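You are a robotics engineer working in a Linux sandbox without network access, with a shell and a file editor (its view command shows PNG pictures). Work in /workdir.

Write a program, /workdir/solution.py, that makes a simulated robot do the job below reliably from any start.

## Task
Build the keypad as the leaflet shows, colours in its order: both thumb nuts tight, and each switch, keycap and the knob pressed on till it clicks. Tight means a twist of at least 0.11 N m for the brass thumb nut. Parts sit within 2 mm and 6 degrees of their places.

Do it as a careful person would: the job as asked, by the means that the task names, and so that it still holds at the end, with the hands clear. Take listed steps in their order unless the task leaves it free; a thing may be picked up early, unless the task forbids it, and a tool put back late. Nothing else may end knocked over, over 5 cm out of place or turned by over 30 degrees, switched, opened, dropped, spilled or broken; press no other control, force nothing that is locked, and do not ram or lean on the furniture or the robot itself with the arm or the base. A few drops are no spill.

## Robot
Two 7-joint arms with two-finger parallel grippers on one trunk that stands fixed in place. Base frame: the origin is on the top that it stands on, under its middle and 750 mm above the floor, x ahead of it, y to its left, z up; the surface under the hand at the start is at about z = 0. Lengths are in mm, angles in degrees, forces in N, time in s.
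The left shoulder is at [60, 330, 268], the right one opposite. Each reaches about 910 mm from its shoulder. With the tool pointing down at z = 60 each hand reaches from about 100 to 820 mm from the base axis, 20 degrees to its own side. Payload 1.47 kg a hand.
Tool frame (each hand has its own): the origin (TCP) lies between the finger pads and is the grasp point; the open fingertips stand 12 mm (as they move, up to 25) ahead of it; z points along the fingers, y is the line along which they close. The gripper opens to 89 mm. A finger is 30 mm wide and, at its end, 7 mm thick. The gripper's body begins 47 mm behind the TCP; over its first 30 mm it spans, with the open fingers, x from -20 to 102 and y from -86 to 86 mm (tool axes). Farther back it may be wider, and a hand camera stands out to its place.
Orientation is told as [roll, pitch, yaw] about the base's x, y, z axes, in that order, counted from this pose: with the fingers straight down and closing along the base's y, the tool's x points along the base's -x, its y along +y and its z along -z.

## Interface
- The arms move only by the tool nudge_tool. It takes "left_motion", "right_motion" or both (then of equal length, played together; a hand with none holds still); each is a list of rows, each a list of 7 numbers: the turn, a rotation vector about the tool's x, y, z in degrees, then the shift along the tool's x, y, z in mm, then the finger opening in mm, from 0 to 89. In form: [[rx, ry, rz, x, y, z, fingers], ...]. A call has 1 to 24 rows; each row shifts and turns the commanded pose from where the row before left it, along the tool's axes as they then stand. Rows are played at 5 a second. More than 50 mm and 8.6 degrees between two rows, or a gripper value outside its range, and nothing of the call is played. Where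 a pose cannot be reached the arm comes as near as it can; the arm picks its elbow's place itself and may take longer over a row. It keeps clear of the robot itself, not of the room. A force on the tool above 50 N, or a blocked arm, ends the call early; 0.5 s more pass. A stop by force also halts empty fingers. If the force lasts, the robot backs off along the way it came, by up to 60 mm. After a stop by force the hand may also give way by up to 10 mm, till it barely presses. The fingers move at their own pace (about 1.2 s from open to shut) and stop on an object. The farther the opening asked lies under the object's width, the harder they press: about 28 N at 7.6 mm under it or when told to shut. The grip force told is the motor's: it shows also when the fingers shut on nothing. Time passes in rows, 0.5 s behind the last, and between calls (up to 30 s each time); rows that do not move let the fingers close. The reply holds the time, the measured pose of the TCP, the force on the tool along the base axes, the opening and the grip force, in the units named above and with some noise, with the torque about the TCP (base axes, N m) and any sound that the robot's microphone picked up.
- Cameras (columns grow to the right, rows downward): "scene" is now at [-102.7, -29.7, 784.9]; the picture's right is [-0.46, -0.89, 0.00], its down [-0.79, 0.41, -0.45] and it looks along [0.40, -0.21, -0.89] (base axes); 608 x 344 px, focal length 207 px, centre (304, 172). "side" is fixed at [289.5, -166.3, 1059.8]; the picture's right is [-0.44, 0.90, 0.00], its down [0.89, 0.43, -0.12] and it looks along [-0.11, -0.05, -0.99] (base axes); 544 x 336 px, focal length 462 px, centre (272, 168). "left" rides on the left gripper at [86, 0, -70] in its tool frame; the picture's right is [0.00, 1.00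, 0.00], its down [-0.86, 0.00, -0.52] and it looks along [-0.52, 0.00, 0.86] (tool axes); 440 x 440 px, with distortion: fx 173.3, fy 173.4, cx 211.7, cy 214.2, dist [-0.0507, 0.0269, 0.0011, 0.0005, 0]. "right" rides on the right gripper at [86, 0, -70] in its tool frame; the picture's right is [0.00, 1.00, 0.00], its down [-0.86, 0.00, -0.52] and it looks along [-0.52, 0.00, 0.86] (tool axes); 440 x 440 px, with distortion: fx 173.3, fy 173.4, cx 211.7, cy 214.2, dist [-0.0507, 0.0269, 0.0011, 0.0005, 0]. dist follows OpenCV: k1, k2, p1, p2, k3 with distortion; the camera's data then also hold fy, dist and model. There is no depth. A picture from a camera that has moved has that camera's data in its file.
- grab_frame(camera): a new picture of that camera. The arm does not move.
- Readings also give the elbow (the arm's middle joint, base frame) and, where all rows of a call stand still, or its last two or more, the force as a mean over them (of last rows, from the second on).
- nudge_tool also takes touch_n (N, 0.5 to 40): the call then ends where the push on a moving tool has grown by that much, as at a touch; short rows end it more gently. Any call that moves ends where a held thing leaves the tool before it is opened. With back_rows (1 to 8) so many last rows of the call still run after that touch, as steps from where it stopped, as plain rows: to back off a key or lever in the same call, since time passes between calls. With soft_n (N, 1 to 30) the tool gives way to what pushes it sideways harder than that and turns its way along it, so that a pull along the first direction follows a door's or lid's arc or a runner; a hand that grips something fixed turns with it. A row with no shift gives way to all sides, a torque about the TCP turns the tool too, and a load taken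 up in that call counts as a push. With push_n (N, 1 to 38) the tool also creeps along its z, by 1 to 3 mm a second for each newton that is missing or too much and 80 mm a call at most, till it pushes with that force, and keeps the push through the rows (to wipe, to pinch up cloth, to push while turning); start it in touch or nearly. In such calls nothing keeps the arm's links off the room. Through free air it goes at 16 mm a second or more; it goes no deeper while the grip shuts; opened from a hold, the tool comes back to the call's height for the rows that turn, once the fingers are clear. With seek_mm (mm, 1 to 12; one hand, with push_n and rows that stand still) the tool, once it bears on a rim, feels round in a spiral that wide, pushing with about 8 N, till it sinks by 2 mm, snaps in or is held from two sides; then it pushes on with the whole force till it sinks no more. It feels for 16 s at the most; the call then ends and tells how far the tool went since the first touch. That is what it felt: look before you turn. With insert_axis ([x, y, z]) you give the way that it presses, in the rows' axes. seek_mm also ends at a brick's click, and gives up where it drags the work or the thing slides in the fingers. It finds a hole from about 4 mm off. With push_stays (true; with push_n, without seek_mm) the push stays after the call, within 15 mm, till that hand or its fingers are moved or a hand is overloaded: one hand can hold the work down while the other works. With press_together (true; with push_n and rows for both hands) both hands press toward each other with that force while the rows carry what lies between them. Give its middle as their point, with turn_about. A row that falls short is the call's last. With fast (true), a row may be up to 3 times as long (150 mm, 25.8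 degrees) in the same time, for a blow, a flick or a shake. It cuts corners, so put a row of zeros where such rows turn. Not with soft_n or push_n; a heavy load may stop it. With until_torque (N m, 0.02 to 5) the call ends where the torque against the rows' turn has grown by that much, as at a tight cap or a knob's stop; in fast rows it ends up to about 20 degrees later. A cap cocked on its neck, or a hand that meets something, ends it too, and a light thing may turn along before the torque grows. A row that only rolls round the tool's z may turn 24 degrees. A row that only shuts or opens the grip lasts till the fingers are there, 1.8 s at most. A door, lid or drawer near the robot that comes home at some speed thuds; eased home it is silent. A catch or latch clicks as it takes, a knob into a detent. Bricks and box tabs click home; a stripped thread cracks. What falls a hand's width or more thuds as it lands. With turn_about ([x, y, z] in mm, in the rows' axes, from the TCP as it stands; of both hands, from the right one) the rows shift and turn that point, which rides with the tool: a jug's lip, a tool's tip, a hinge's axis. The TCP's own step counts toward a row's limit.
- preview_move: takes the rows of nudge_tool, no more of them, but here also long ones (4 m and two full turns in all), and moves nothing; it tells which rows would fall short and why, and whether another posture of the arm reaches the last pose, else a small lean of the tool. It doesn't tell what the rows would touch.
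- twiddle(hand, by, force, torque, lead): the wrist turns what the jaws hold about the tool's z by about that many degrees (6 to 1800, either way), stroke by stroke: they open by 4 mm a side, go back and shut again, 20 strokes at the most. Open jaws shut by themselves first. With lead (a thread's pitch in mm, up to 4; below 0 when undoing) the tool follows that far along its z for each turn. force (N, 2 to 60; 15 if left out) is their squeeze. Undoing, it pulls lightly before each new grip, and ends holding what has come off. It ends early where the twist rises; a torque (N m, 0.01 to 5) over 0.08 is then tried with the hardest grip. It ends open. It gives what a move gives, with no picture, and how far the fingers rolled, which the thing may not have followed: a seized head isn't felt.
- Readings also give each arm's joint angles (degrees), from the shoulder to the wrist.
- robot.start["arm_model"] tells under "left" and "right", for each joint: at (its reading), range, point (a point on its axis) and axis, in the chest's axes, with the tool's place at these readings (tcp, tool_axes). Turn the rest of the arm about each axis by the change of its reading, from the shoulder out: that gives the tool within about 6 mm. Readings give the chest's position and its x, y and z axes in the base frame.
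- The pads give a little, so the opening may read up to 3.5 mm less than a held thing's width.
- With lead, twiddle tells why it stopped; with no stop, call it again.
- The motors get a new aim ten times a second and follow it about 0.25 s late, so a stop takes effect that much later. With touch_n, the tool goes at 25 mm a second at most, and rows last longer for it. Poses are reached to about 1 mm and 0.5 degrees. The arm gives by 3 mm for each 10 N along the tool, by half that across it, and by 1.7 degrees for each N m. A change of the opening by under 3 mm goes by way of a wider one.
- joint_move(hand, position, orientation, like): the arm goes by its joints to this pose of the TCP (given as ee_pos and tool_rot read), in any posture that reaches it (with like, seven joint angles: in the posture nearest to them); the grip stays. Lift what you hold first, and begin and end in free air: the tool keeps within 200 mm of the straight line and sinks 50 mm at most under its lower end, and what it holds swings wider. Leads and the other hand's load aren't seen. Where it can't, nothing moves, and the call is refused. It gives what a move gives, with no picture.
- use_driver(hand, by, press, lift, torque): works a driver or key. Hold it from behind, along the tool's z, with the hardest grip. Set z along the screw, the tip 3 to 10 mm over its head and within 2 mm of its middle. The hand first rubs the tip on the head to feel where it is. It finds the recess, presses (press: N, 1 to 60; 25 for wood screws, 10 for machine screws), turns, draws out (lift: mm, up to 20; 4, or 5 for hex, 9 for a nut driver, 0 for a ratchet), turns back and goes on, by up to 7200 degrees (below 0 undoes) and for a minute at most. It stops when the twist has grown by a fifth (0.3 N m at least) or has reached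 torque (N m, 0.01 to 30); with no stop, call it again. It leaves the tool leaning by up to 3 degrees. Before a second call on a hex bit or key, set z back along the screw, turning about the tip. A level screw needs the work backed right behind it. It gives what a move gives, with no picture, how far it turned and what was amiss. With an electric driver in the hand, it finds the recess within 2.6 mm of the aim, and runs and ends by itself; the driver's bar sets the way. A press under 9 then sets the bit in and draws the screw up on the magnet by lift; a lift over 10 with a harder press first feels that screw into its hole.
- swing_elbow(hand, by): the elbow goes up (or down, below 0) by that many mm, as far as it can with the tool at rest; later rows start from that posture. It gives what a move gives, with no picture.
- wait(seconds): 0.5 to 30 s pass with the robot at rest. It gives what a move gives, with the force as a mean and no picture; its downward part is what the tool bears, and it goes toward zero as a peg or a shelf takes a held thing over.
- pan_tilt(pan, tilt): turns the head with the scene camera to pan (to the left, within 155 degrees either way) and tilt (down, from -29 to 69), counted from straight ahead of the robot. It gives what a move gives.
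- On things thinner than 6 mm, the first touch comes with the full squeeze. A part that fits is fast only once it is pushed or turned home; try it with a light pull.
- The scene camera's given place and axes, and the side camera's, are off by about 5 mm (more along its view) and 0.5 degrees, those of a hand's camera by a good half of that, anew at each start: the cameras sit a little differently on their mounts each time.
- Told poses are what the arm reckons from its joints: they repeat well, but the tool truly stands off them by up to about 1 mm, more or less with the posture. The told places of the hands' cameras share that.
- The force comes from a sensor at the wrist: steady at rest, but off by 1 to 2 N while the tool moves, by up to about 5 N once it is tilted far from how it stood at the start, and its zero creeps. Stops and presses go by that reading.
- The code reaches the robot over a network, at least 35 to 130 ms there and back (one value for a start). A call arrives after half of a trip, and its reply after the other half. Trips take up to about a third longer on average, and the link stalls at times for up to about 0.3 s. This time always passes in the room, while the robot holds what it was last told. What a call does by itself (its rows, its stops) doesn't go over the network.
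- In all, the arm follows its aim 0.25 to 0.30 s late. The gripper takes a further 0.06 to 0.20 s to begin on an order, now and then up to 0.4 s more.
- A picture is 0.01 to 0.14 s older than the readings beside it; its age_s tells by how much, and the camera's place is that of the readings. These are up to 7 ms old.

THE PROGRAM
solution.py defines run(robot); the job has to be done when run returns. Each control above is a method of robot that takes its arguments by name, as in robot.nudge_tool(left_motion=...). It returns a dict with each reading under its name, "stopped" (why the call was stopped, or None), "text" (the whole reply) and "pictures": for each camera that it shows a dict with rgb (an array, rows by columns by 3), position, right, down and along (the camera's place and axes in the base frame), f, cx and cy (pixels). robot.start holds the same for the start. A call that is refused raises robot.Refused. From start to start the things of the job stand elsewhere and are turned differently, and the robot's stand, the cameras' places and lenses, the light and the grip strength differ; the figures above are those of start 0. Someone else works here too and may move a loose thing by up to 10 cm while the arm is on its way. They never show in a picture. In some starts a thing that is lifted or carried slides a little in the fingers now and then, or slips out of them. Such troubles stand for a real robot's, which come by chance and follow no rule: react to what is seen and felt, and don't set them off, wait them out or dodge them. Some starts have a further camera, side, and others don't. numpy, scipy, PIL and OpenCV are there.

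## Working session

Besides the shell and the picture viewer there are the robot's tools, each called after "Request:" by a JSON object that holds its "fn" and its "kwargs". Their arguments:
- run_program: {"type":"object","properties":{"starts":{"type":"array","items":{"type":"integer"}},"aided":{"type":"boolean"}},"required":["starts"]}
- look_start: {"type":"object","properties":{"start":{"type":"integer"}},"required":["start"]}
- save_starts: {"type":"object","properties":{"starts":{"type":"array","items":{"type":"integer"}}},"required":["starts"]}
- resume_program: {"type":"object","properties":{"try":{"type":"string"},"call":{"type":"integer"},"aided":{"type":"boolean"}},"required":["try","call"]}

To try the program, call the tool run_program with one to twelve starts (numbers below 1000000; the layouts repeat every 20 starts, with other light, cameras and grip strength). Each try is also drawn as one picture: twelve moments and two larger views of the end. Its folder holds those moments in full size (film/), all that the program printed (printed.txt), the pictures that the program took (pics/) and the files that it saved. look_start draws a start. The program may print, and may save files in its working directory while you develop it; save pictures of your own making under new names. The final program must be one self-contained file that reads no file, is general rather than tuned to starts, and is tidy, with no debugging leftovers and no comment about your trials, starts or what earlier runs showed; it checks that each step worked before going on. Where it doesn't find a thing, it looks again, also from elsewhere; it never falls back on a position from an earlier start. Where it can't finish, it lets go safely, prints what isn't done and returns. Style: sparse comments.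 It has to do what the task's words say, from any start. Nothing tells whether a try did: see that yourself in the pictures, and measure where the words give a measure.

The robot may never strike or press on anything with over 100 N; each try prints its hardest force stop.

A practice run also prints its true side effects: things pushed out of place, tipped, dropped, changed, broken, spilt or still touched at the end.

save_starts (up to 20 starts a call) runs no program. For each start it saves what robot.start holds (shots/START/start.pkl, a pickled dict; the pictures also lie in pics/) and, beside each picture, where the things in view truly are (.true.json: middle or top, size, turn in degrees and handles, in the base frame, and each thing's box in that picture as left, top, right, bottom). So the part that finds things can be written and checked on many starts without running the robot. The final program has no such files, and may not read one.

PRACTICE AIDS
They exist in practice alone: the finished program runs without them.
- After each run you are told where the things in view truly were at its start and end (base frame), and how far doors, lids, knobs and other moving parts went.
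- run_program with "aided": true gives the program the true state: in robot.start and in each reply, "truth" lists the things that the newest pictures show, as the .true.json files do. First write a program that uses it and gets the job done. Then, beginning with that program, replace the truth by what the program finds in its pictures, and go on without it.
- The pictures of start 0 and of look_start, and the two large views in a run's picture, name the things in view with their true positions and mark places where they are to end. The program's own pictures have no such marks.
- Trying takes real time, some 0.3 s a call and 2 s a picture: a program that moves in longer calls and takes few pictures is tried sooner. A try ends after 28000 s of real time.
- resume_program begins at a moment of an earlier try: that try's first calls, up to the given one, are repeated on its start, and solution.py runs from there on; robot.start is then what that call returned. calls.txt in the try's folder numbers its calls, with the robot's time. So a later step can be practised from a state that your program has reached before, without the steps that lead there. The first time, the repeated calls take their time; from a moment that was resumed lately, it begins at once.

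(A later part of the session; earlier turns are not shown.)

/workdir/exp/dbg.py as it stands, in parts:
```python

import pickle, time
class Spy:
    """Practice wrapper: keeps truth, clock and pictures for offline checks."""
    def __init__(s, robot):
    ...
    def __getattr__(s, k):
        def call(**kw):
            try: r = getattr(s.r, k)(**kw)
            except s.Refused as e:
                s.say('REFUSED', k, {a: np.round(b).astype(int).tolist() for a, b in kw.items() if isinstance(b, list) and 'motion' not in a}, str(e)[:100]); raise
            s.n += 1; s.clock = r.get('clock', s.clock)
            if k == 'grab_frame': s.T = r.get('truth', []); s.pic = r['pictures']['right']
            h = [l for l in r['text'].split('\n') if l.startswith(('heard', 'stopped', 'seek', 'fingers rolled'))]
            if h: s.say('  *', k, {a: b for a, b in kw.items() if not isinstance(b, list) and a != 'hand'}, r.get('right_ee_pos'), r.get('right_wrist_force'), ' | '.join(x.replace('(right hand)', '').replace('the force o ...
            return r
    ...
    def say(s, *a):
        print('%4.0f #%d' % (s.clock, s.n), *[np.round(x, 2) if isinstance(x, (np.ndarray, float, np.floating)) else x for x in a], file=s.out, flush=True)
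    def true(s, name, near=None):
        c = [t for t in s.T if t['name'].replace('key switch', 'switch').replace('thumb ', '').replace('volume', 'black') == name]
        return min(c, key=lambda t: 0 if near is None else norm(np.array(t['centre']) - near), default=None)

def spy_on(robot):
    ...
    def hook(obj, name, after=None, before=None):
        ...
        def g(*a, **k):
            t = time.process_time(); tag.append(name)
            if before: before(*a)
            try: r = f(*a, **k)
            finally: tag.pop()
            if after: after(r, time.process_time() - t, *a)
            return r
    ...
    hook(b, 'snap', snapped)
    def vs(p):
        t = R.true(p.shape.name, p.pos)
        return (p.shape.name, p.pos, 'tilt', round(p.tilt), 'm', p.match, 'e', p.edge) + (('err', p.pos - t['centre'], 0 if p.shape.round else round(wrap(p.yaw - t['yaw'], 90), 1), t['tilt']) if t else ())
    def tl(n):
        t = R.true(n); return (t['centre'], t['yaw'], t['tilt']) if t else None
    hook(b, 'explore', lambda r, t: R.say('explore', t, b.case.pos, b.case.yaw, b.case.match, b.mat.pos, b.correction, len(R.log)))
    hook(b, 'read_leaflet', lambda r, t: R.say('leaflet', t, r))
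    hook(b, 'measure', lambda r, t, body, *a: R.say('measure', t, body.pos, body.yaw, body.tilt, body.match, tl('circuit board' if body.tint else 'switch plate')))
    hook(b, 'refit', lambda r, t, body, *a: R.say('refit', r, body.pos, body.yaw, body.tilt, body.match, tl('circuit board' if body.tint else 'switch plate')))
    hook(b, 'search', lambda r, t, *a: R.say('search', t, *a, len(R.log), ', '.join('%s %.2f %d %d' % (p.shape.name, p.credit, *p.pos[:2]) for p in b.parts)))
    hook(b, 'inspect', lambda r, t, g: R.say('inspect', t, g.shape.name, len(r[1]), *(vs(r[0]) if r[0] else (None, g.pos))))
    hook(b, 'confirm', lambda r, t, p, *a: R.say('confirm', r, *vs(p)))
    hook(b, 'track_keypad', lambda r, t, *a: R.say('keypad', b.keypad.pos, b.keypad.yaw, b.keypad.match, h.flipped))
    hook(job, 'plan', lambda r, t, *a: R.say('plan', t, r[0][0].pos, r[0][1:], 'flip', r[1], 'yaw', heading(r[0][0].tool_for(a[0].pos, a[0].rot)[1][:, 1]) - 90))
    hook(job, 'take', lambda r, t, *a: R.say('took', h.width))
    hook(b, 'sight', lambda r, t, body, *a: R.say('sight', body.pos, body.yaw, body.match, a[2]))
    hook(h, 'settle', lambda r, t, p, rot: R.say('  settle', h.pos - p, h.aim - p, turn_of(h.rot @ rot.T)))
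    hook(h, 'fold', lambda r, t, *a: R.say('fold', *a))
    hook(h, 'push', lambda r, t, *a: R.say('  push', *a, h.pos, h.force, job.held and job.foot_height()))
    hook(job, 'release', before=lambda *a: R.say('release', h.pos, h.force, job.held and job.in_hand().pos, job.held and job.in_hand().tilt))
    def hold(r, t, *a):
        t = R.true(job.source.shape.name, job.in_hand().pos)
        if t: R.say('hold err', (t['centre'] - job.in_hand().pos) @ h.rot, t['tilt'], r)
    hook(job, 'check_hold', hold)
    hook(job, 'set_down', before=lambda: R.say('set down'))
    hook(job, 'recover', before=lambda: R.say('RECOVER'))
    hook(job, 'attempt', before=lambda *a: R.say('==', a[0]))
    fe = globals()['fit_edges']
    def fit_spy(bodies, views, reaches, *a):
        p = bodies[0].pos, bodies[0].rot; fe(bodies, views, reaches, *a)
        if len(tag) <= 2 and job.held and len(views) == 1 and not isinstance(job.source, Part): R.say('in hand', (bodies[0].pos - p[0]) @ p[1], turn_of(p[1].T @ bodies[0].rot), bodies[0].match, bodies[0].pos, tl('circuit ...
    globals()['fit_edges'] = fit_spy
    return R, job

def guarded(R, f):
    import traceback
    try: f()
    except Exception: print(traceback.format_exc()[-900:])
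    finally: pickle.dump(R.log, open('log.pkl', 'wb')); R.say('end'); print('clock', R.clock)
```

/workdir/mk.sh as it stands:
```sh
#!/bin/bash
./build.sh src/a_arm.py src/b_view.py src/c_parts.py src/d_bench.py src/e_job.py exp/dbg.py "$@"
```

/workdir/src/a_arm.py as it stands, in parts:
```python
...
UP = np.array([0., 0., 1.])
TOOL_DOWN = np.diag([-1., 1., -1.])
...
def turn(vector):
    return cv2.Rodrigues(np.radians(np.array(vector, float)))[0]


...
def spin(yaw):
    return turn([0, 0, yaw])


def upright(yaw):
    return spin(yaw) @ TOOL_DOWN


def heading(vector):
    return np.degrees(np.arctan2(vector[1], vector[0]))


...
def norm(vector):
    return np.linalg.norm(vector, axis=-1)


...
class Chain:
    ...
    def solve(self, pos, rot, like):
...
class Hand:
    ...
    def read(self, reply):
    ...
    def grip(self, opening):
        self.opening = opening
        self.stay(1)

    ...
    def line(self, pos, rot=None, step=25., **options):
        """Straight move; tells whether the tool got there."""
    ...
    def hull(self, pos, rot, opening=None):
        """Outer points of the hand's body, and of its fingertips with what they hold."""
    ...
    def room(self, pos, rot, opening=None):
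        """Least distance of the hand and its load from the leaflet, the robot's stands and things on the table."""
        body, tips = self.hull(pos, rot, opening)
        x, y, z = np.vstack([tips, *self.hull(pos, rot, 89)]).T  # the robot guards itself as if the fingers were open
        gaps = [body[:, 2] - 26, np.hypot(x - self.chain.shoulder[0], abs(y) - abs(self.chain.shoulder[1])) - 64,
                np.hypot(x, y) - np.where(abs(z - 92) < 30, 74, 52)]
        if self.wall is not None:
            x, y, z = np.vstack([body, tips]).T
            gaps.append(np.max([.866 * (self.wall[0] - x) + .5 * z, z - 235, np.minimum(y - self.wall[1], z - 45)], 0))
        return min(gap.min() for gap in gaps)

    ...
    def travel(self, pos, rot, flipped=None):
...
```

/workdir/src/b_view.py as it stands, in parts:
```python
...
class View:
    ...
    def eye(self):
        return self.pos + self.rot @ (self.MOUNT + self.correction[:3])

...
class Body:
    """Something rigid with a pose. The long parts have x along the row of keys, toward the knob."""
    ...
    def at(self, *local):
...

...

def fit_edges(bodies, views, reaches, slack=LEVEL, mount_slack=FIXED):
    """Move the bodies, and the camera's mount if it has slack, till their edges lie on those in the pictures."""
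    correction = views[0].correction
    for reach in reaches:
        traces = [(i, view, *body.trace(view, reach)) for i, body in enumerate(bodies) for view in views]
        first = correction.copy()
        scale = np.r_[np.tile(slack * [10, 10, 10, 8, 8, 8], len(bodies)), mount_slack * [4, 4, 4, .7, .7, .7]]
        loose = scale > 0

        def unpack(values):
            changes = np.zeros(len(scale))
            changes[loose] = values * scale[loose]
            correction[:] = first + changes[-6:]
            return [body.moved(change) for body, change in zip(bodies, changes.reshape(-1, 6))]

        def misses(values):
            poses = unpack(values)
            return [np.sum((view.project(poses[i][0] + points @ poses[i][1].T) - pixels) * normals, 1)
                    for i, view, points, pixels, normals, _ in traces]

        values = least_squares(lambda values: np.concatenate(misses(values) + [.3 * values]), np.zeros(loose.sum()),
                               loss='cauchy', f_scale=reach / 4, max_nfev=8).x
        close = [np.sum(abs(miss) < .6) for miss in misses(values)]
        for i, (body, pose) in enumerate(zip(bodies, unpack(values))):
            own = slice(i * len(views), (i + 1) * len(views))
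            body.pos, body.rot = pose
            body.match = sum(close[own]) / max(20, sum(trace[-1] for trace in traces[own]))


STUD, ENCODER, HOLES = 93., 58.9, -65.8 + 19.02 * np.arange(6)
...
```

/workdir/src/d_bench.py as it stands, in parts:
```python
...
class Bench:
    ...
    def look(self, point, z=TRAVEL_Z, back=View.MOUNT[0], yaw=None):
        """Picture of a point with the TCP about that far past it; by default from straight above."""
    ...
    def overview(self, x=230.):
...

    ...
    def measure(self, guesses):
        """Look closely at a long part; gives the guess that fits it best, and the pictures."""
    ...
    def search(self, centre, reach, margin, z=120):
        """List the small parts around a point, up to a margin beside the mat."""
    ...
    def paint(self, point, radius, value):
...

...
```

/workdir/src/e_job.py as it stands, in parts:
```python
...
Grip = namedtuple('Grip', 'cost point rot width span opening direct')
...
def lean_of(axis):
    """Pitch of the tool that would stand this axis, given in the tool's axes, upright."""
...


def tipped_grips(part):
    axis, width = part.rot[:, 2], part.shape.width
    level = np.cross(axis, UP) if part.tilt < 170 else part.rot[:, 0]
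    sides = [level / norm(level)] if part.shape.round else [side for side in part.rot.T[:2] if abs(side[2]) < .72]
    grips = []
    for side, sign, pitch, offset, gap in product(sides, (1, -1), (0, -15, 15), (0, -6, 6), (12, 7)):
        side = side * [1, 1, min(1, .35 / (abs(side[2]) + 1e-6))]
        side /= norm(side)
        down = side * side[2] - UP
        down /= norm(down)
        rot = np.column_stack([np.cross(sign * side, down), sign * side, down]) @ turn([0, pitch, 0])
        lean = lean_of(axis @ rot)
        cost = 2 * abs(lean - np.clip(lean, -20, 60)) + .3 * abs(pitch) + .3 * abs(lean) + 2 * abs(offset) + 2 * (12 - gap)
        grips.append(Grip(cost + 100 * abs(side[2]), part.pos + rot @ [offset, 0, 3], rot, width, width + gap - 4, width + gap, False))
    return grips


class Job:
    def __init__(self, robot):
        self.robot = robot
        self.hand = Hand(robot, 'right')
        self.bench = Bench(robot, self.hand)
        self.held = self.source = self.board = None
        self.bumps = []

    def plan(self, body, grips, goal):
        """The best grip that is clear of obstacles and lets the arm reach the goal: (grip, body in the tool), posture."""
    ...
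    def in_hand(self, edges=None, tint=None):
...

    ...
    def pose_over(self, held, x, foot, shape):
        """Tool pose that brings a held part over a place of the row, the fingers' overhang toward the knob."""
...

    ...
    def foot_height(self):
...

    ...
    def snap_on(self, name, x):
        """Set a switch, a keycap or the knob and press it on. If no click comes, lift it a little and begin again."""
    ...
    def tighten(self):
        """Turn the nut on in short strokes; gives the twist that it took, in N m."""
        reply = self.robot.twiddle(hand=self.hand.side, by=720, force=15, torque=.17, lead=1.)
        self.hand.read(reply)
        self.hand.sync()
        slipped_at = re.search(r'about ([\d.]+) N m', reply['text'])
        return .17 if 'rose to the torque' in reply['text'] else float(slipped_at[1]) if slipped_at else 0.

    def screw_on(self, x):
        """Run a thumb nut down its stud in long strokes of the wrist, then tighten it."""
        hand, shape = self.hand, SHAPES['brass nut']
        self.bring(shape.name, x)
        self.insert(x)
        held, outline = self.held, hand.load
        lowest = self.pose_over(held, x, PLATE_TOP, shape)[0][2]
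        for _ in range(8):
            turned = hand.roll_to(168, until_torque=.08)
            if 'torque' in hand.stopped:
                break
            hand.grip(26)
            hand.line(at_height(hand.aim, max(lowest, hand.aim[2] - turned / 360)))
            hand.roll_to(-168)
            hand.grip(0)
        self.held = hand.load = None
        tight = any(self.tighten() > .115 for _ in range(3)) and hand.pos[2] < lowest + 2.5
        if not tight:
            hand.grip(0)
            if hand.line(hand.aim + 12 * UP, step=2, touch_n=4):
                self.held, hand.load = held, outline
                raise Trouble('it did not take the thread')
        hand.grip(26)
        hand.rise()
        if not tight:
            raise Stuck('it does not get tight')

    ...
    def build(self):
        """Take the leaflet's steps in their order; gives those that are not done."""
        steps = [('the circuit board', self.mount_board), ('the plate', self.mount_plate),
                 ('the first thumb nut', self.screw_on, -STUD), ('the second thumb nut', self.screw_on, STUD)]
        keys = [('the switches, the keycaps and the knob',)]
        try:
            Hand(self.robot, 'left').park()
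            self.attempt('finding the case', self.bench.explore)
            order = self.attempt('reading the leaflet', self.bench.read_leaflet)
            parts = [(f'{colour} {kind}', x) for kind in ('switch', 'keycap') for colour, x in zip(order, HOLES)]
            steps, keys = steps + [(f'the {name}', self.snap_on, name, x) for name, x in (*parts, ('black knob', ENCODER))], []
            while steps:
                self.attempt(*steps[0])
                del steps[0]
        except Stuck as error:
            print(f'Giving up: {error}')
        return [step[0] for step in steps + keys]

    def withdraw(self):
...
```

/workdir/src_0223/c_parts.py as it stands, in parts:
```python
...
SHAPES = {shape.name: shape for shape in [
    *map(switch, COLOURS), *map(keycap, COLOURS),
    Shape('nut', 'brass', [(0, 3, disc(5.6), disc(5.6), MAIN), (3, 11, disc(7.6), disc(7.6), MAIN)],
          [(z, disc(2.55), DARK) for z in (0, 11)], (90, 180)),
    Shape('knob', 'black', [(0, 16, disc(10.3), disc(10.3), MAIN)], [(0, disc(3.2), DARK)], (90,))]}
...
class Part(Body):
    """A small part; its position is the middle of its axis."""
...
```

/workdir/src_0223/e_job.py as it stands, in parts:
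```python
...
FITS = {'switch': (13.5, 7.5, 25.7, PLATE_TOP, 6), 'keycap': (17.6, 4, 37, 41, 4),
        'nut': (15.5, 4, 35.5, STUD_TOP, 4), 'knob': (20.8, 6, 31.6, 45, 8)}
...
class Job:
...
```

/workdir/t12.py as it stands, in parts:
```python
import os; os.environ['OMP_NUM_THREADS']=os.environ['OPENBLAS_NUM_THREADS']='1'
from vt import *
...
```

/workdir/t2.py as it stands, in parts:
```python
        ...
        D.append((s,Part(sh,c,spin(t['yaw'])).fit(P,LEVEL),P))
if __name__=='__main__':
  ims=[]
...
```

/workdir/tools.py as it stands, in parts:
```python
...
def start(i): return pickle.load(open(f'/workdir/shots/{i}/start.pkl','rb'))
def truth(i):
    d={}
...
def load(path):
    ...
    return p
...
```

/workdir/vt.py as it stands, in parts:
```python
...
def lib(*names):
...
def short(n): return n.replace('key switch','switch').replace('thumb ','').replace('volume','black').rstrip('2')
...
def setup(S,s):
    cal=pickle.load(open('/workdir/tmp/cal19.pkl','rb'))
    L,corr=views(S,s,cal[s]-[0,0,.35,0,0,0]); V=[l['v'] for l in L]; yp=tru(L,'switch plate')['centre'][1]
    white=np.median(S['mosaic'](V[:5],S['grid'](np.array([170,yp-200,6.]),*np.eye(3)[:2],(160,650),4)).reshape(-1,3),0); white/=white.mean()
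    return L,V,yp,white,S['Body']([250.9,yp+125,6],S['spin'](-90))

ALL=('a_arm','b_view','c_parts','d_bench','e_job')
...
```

```bash
cd /workdir; cat > fake.py <<'E'
import os; os.environ['OMP_NUM_THREADS']=os.environ['OPENBLAS_NUM_THREADS']='1'
from vt import *
import sys, multiprocessing as mp, traceback
S=lib(*ALL); globals().update(S); NS=S['Job'].plan.__globals__
class Ref(Exception): pass
class Fake:
    Refused=Ref
    def __init__(s,i):
        s.start=dict(start(i),text=''); st=s.start; s.h={}
        for side in ('left','right'):
            h=Hand(s,side); s.h[side]=dict(pos=h.pos,rot=h.rot,q=h.joints,w=89.,ch=h.chain)
        s.job=None; s.n=0; s.grab=13.5; s.warn=[]; s.rolled=0
    def reply(s,text='',stopped=None):
        s.n+=1; r={'text':text,'stopped':stopped}
        for k,h in s.h.items():
            r.update({k+'_ee_pos':h['pos'],k+'_tool_rot':Rotation.from_matrix(h['rot']@TOOL_DOWN).as_euler('xyz',degrees=True),k+'_wrist_force':[0,0,0],k+'_gripper_width':h['w'],k+'_joint angles':h['q']})
        return r
    def nudge_tool(s,left_motion=None,right_motion=None,**o):
        h=s.h['left' if left_motion else 'right']; rows=left_motion or right_motion; assert 1<=len(rows)<=24; text=''; stop=None
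        for r in rows:
            assert 0<=r[6]<=89 and norm(r[3:6])<=50 and (norm(r[:3])<=8.6 or abs(r[2])<=24 and r[0]==r[1]==0),r
            h['pos']=h['pos']+h['rot']@r[3:6]; h['rot']=h['rot']@turn(r[:3]); h['w']=max(r[6],s.grab)
            if right_motion and any(r[:6]):
                q=h['ch'].solve(h['pos'],h['rot'],h['q'])
                if q is None: s.warn.append(('stall',h['pos'].round().tolist(),h['q'].round().tolist()))
                else: h['q']=q
        if 'until_torque' in o:
            s.rolled+=1
            if s.rolled%6==0: stop='torque'
        j=s.job
        if o.get('push_n',0)>1:
            if j.held is not None:
                h['pos']=h['pos']+UP*(FITS[j.source.shape.kind].home-j.foot_height())
                if j.source.shape.kind!='keycap': text='heard: snap'
            elif o['push_n']>10: text='heard: snap'
        return s.reply(text,stop)
    def joint_move(s,hand,position,orientation,like):
        h=s.h[hand]; h['pos']=np.array(position); h['rot']=Rotation.from_euler('xyz',orientation,degrees=True).as_matrix()@TOOL_DOWN; h['q']=np.array(like); return s.reply()
    def twiddle(s,**k): return s.reply('rose to the torque')
def one(i):
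    R=Fake(i); job=R.job=Job(R); b=job.bench; T=truth(i); out=[]
    yp=[t for t in T if t['name']=='switch plate'][0]['centre'][1]
    def body(t,dz=0):
        rot=spin(t['yaw'])@turn([0,t['tilt'],0]); return np.array(t['centre'])+[0,0,dz],rot
    parts=[]
    for t in T:
        n=short(t['name'])
        if n in SHAPES and not any(p.shape.name==n and norm(p.pos-t['centre'])<5 for p in parts): parts.append(Part(SHAPES[n],*body(t)))
    if not any(p.shape.kind=='knob' for p in parts): parts.append(Part(SHAPES['black knob'],[326,yp+125-320,14],np.eye(3)))
    def explore():
        b.overview(); b.case=Body([293.1,yp+125,22.8],spin(-90)); b.mat=Body([250.9,yp+125,6],spin(-90)); job.hand.wall=b.mat.at(-130,94,0)
        for p in parts: b.paint(p.pos,9,.3)
        for a in (180,270,0,60): b.look(b.case.pos,105,0,-90+a)
    b.explore=explore; b.read_leaflet=lambda:('green','red','yellow','blue','white','purple'); b.snap=lambda:type('V',(),dict(sharpness=lambda s,p:0,eye=np.ones(3),sees=lambda s,p:np.zeros(1),project=lambda s,p:0))()
    def locate_long(f):
        if f is find_board:
            t=[t for t in T if t['name']=='circuit board'][0]; o=Body(np.array(t['centre'])-[0,0,8],spin(t['yaw'])); R.grab=11.5
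        else: o=Body([199,yp,21],spin(-90)); R.grab=42
        b.measure([o]); o.match=1; return o,[]
    NS['fit_edges']=lambda *a:None
    b.locate_long=locate_long; b.scan=lambda *a:None; b.refit=b.confirm=lambda *a:True; b.track_keypad=lambda *a:None
    def find(name):
        c=[p for p in b.parts+parts if p.shape.name==name]
        if not c: c=[Part(SHAPES[name],[250,yp+350,6+SHAPES[name].height/2],np.eye(3))]; parts.append(c[0])
        p=c[0]
        if p in parts: parts.remove(p); b.parts.append(p)
        elif not p.visits: p.pos[2]=6+p.shape.height/2; out.append('shift '+name)
        p.visits+=1
        b.look(p.pos); R.grab=FITS[p.shape.kind].width; return p,[]
    b.find=find
    fold=job.hand.fold; job.hand.fold=lambda f:(out.append('fold'),fold(f))[1]
    NS['print']=lambda s:out.append(s)
    try: undone=job.build(); job.withdraw()
    except Exception: undone=traceback.format_exc()[-600:]
    return i,R.n,undone,out,R.warn[:2]
if __name__=='__main__':
    with mp.Pool(2) as P:
        for r in P.imap(one,map(int,sys.argv[1:]) if sys.argv[1:] else range(20)): print(*r)
E
time python3 fake.py 2>&1 | cut -c1-400
```

```text
0 388 [] ['fold'] []
1 391 [] ['fold'] []
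2 384 [] ['fold'] []
3 405 [] ['fold', 'shift blue switch', 'fold'] []
4 405 [] ['fold', 'shift blue switch'] []
5 404 [] ['fold', 'shift brass nut'] []
6 424 [] ['fold', 'shift white switch', 'shift purple keycap'] []
7 410 [] ['fold', 'shift brass nut'] []
8 396 [] ['fold'] []
9 395 [] ['fold'] []
10 387 [] ['fold'] []
11 407 [] ['fold', 'shift yellow keycap'] []
12 390 [] ['fold'] []
13 385 [] ['fold', 'fold', 'fold'] []
14 92 ['the first thumb nut', 'the second thumb nut', 'the green switch', 'the red switch', 'the yellow switch', 'the blue switch', 'the white switch', 'the purple switch', 'the green keycap', 'the red keycap', 'the yellow keycap', 'the blue keycap', 'the white keycap', 'the purple keycap', 'the black knob'] ['fold', 'the first thumb nut: the arm cannot get there', 'the first thumb nut: the arm ca
15 451 [] ['fold', 'fold', 'the red switch: no free way for the arm', 'shift red switch', 'fold', 'shift green keycap', 'shift yellow keycap'] []
16 401 [] ['fold', 'shift yellow keycap'] []
17 408 [] ['fold'] []
18 398 [] ['fold', 'shift green keycap'] []
19 386 [] ['fold'] []
real	2m50.861s
user	5m32.179s
sys	0m0.338s
```

```bash
cd /workdir; python3 - <<'E'
import pickle,re
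O=pickle.load(open('runs/023_start0/out.pkl','rb'))['map']
print([t for f,yaw,y,t in O if y==0][0][:400])
for y0 in (-60,0,60,120):
    out=[]
    for f,yaw,y,t in O:
        if y==y0:
            m=re.search(r'[Rr]ows? (\d+)',t); out.append((int(f),yaw,240-10*(int(m[1])-3) if m else None))
    print(y0,out)
E
```

```text
right hand would fall short: row 16, 17, 18, 19, 20, 21 (row 16: the arm would meet the robot's body; short by 10.0 mm and 0.0 degrees; no clear posture reaches the last pose from here)
-60 [(0, 0, None), (0, 45, 70), (0, 90, None), (0, 135, None), (0, 180, None), (0, 225, 70), (0, 270, None), (0, 315, 90), (1, 0, 70), (1, 45, 70), (1, 90, 70), (1, 135, 70), (1, 180, 70), (1, 225, 70), (1, 270, 60), (1, 315, 90)]
0 [(0, 0, 110), (0, 45, 70), (0, 90, 90), (0, 135, 70), (0, 180, 60), (0, 225, 70), (0, 270, 90), (0, 315, 70), (1, 0, 110), (1, 45, 70), (1, 90, 90), (1, 135, 70), (1, 180, 60), (1, 225, 70), (1, 270, 90), (1, 315, 70)]
60 [(0, 0, None), (0, 45, 90), (0, 90, None), (0, 135, 70), (0, 180, None), (0, 225, None), (0, 270, None), (0, 315, 70), (1, 0, None), (1, 45, 90), (1, 90, None), (1, 135, 70), (1, 180, None), (1, 225, None), (1, 270, None), (1, 315, 70)]
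120 [(0, 0, None), (0, 45, None), (0, 90, None), (0, 135, None), (0, 180, None), (0, 225, None), (0, 270, None), (0, 315, None), (1, 0, 170), (1, 45, 170), (1, 90, 170), (1, 135, 170), (1, 180, 170), (1, 225, 170), (1, 270, 180), (1, 315, 170)]
```

```bash
cd /workdir; cat > ed.py <<'E'
def sub(path, pairs):
    s=open(path).read()
    for a,b in pairs:
        assert s.count(a)==1,(path,a,s.count(a))
        s=s.replace(a,b)
    open(path,'w').write(s)
def between(path,a,b,new):
    s=open(path).read(); i=s.index(a); j=s.index(b,i) if b else len(s)
    open(path,'w').write(s[:i]+new+s[j:])
A,B,C,D,E=('/workdir/src/%s.py'%n for n in ('a_arm','b_view','c_parts','d_bench','e_job'))
E
python3 - <<'E'
from ed import *
between(A,"        x, y, z = np.vstack([tips, *self.hull(pos, rot, 89)]).T","        return min(gap",'''        x, y, _ = np.vstack(self.hull(pos, rot, 89)).T  # the robot guards its shoulders as if the fingers were open
        gaps = [body[:, 2] - 26, np.hypot(x - self.chain.shoulder[0], abs(y) - abs(self.chain.shoulder[1])) - 64]
        x, y, z = np.vstack([body, tips]).T
        gaps.append(np.hypot(x, y) - np.where(abs(z - 92) < 30, 74, 52))
        if self.wall is not None:
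            gaps.append(np.max([.866 * (self.wall[0] - x) + .5 * z, z - 235, np.minimum(y - self.wall[1], z - 45)], 0))
''')
between(E,"def tipped_grips(part):","class Job:",'''def tipped_grips(part):
    """Grips across the part's axis, to stand it up; at a high cost also plain ones, to get it out of a corner."""
    axis, width = part.rot[:, 2], part.shape.width
    level = np.cross(axis, UP) if part.tilt < 170 else part.rot[:, 0]
    sides = [level / norm(level)] if part.shape.round else [side for side in part.rot.T[:2] if abs(side[2]) < .6]
    grips = [Grip(250, part.pos - 3 * UP, upright(yaw), 12, width + 7, width + 13, False) for yaw in range(0, 360, 30)]
    for side, sign, pitch, offset, gap in product(sides, (1, -1), (0, -15, 15), (0, -6, 6), (12, 7)):
        down = side * side[2] - UP
        down /= norm(down)
        rot = np.column_stack([np.cross(sign * side, down), sign * side, down]) @ turn([0, pitch, 0])
        lean = lean_of(axis @ rot)
        cost = 2 * abs(lean - np.clip(lean, -20, 60)) + .3 * abs(pitch) + .3 * abs(lean) + 2 * abs(offset) + 2 * (12 - gap)
        grips.append(Grip(cost, part.pos + rot @ [offset, 0, 3], rot, width, width + gap - 4, width + gap, False))
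    return grips


''')
s=open('exp/dbg.py').read()
a=s.index("    hook(b, 'measure'"); b=s.index("    hook(b, 'refit'")
s=s[:a]+"    hook(b, 'measure', lambda r, t, G: R.say('measure', t, r[0].pos, r[0].yaw, r[0].tilt, np.array([g.match for g in G]), tl('circuit board' if G[0].tint else 'switch plate')))\n"+s[b:]
s=s.replace("lambda r, t, g: R.say('inspect'","lambda r, t, g, *a: R.say('inspect'")
a=s.index("    hook(job, 'plan'"); b=s.index("    hook(job, 'take'")
s=s[:a]+"    hook(job, 'plan', lambda r, t, *a: R.say('plan', t, r[0][1].pos, 'open', r[0][0].opening, 'direct', r[0][0].direct, 'flip', r[1], 'yaw', heading(r[0][0].rot[:, 1]) - 90))\n"+s[b:]
a=s.index("    hook(h, 'settle'"); b=s.index("    hook(h, 'fold'")
s=s[:a]+s[b:]
s=s.replace("hook(job, 'check_hold', hold)","hook(job, 'bring', hold)\n    hook(job, 'tighten', lambda r, t: R.say('tighten', r, h.pos))")
s=s.replace("    hook(job, 'recover', before=lambda: R.say('RECOVER'))\n","")
s=s.replace("t['tilt'], r)\n","t['tilt'])\n")
s=s.replace("        t = R.true(job.source.shape.name, job.in_hand().pos)\n        if t: R.say('hold err', (t['centre'] - job.in_hand().pos) @ h.rot, t['tilt'])",
"        l = R.log[-1]; at = l['pos'] + l['rot'] @ job.held.pos; t = R.true(job.source.shape.name, at)\n        if t: R.say('hold err', (t['centre'] - at) @ h.rot, t['tilt'])")
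s=s.replace("    fe = globals()['fit_edges']","    globals()['print'] = lambda m, *a, **k: say_print(m, *a, **k) if k else (R.say('TROUBLE', str(m)[:130]), say_print(str(m)[:130], *a))\n    fe = globals()['fit_edges']")
s=s.replace("import pickle, time\n","import pickle, time\nsay_print = print\n")
s=s.replace("            s.n += 1; s.clock = r.get('clock', s.clock)\n","            s.n += 1; s.clock = r.get('clock', s.clock)\n            if s.clock > s.cap: raise SystemError('clock cap')\n").replace("s.n = 0\n","s.n = 0; s.cap = 1750\n")
s=s.replace("except Exception: print(traceback.format_exc()[-900:])","except Exception: say_print(traceback.format_exc()[-700:])").replace("print('clock', R.clock)","say_print('clock', R.clock)")
open('exp/dbg.py','w').write(s)
E
cat > exp/r4.py <<'E'

def run(robot):
    R, job = spy_on(robot); h = job.hand
    def go():
        undone = job.build()
        say_print('undone', undone[:1], len(undone))
        if not undone and R.n % 2:
            R.say('== inject'); name, x = 'purple keycap', HOLES[5]; shape = SHAPES[name]
            def bring(name, x):
                held = Body([-6, 0, 23.1], np.eye(3)); job.source = Part(shape, [0, 0, 0], np.eye(3))
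                h.grip(27); h.travel(*job.pose_over(held, x, 62, shape)); h.line(*job.pose_over(held, x, 37, shape), step=5, touch_n=4)
                h.grip(0); job.held, h.load = held, held.pos[None]; h.sounds.clear()
                h.line(*job.pose_over(held, x, 42, shape), step=2)
            job.bring = bring
            try: job.snap_on(name, x)
            finally: say_print('inject', h.sounds)
        job.withdraw()
    guarded(R, go)
E
./mk.sh exp/r4.py; python3 -c "import solution"; python3 fake.py 14 15 | cut -c1-300
```

```text
14 413 [] ['fold', 'shift brass nut'] []
15 452 [] ['fold', 'fold', 'the red switch: no free way for the arm', 'shift red switch', 'fold', 'shift green keycap', 'shift yellow keycap'] []
```

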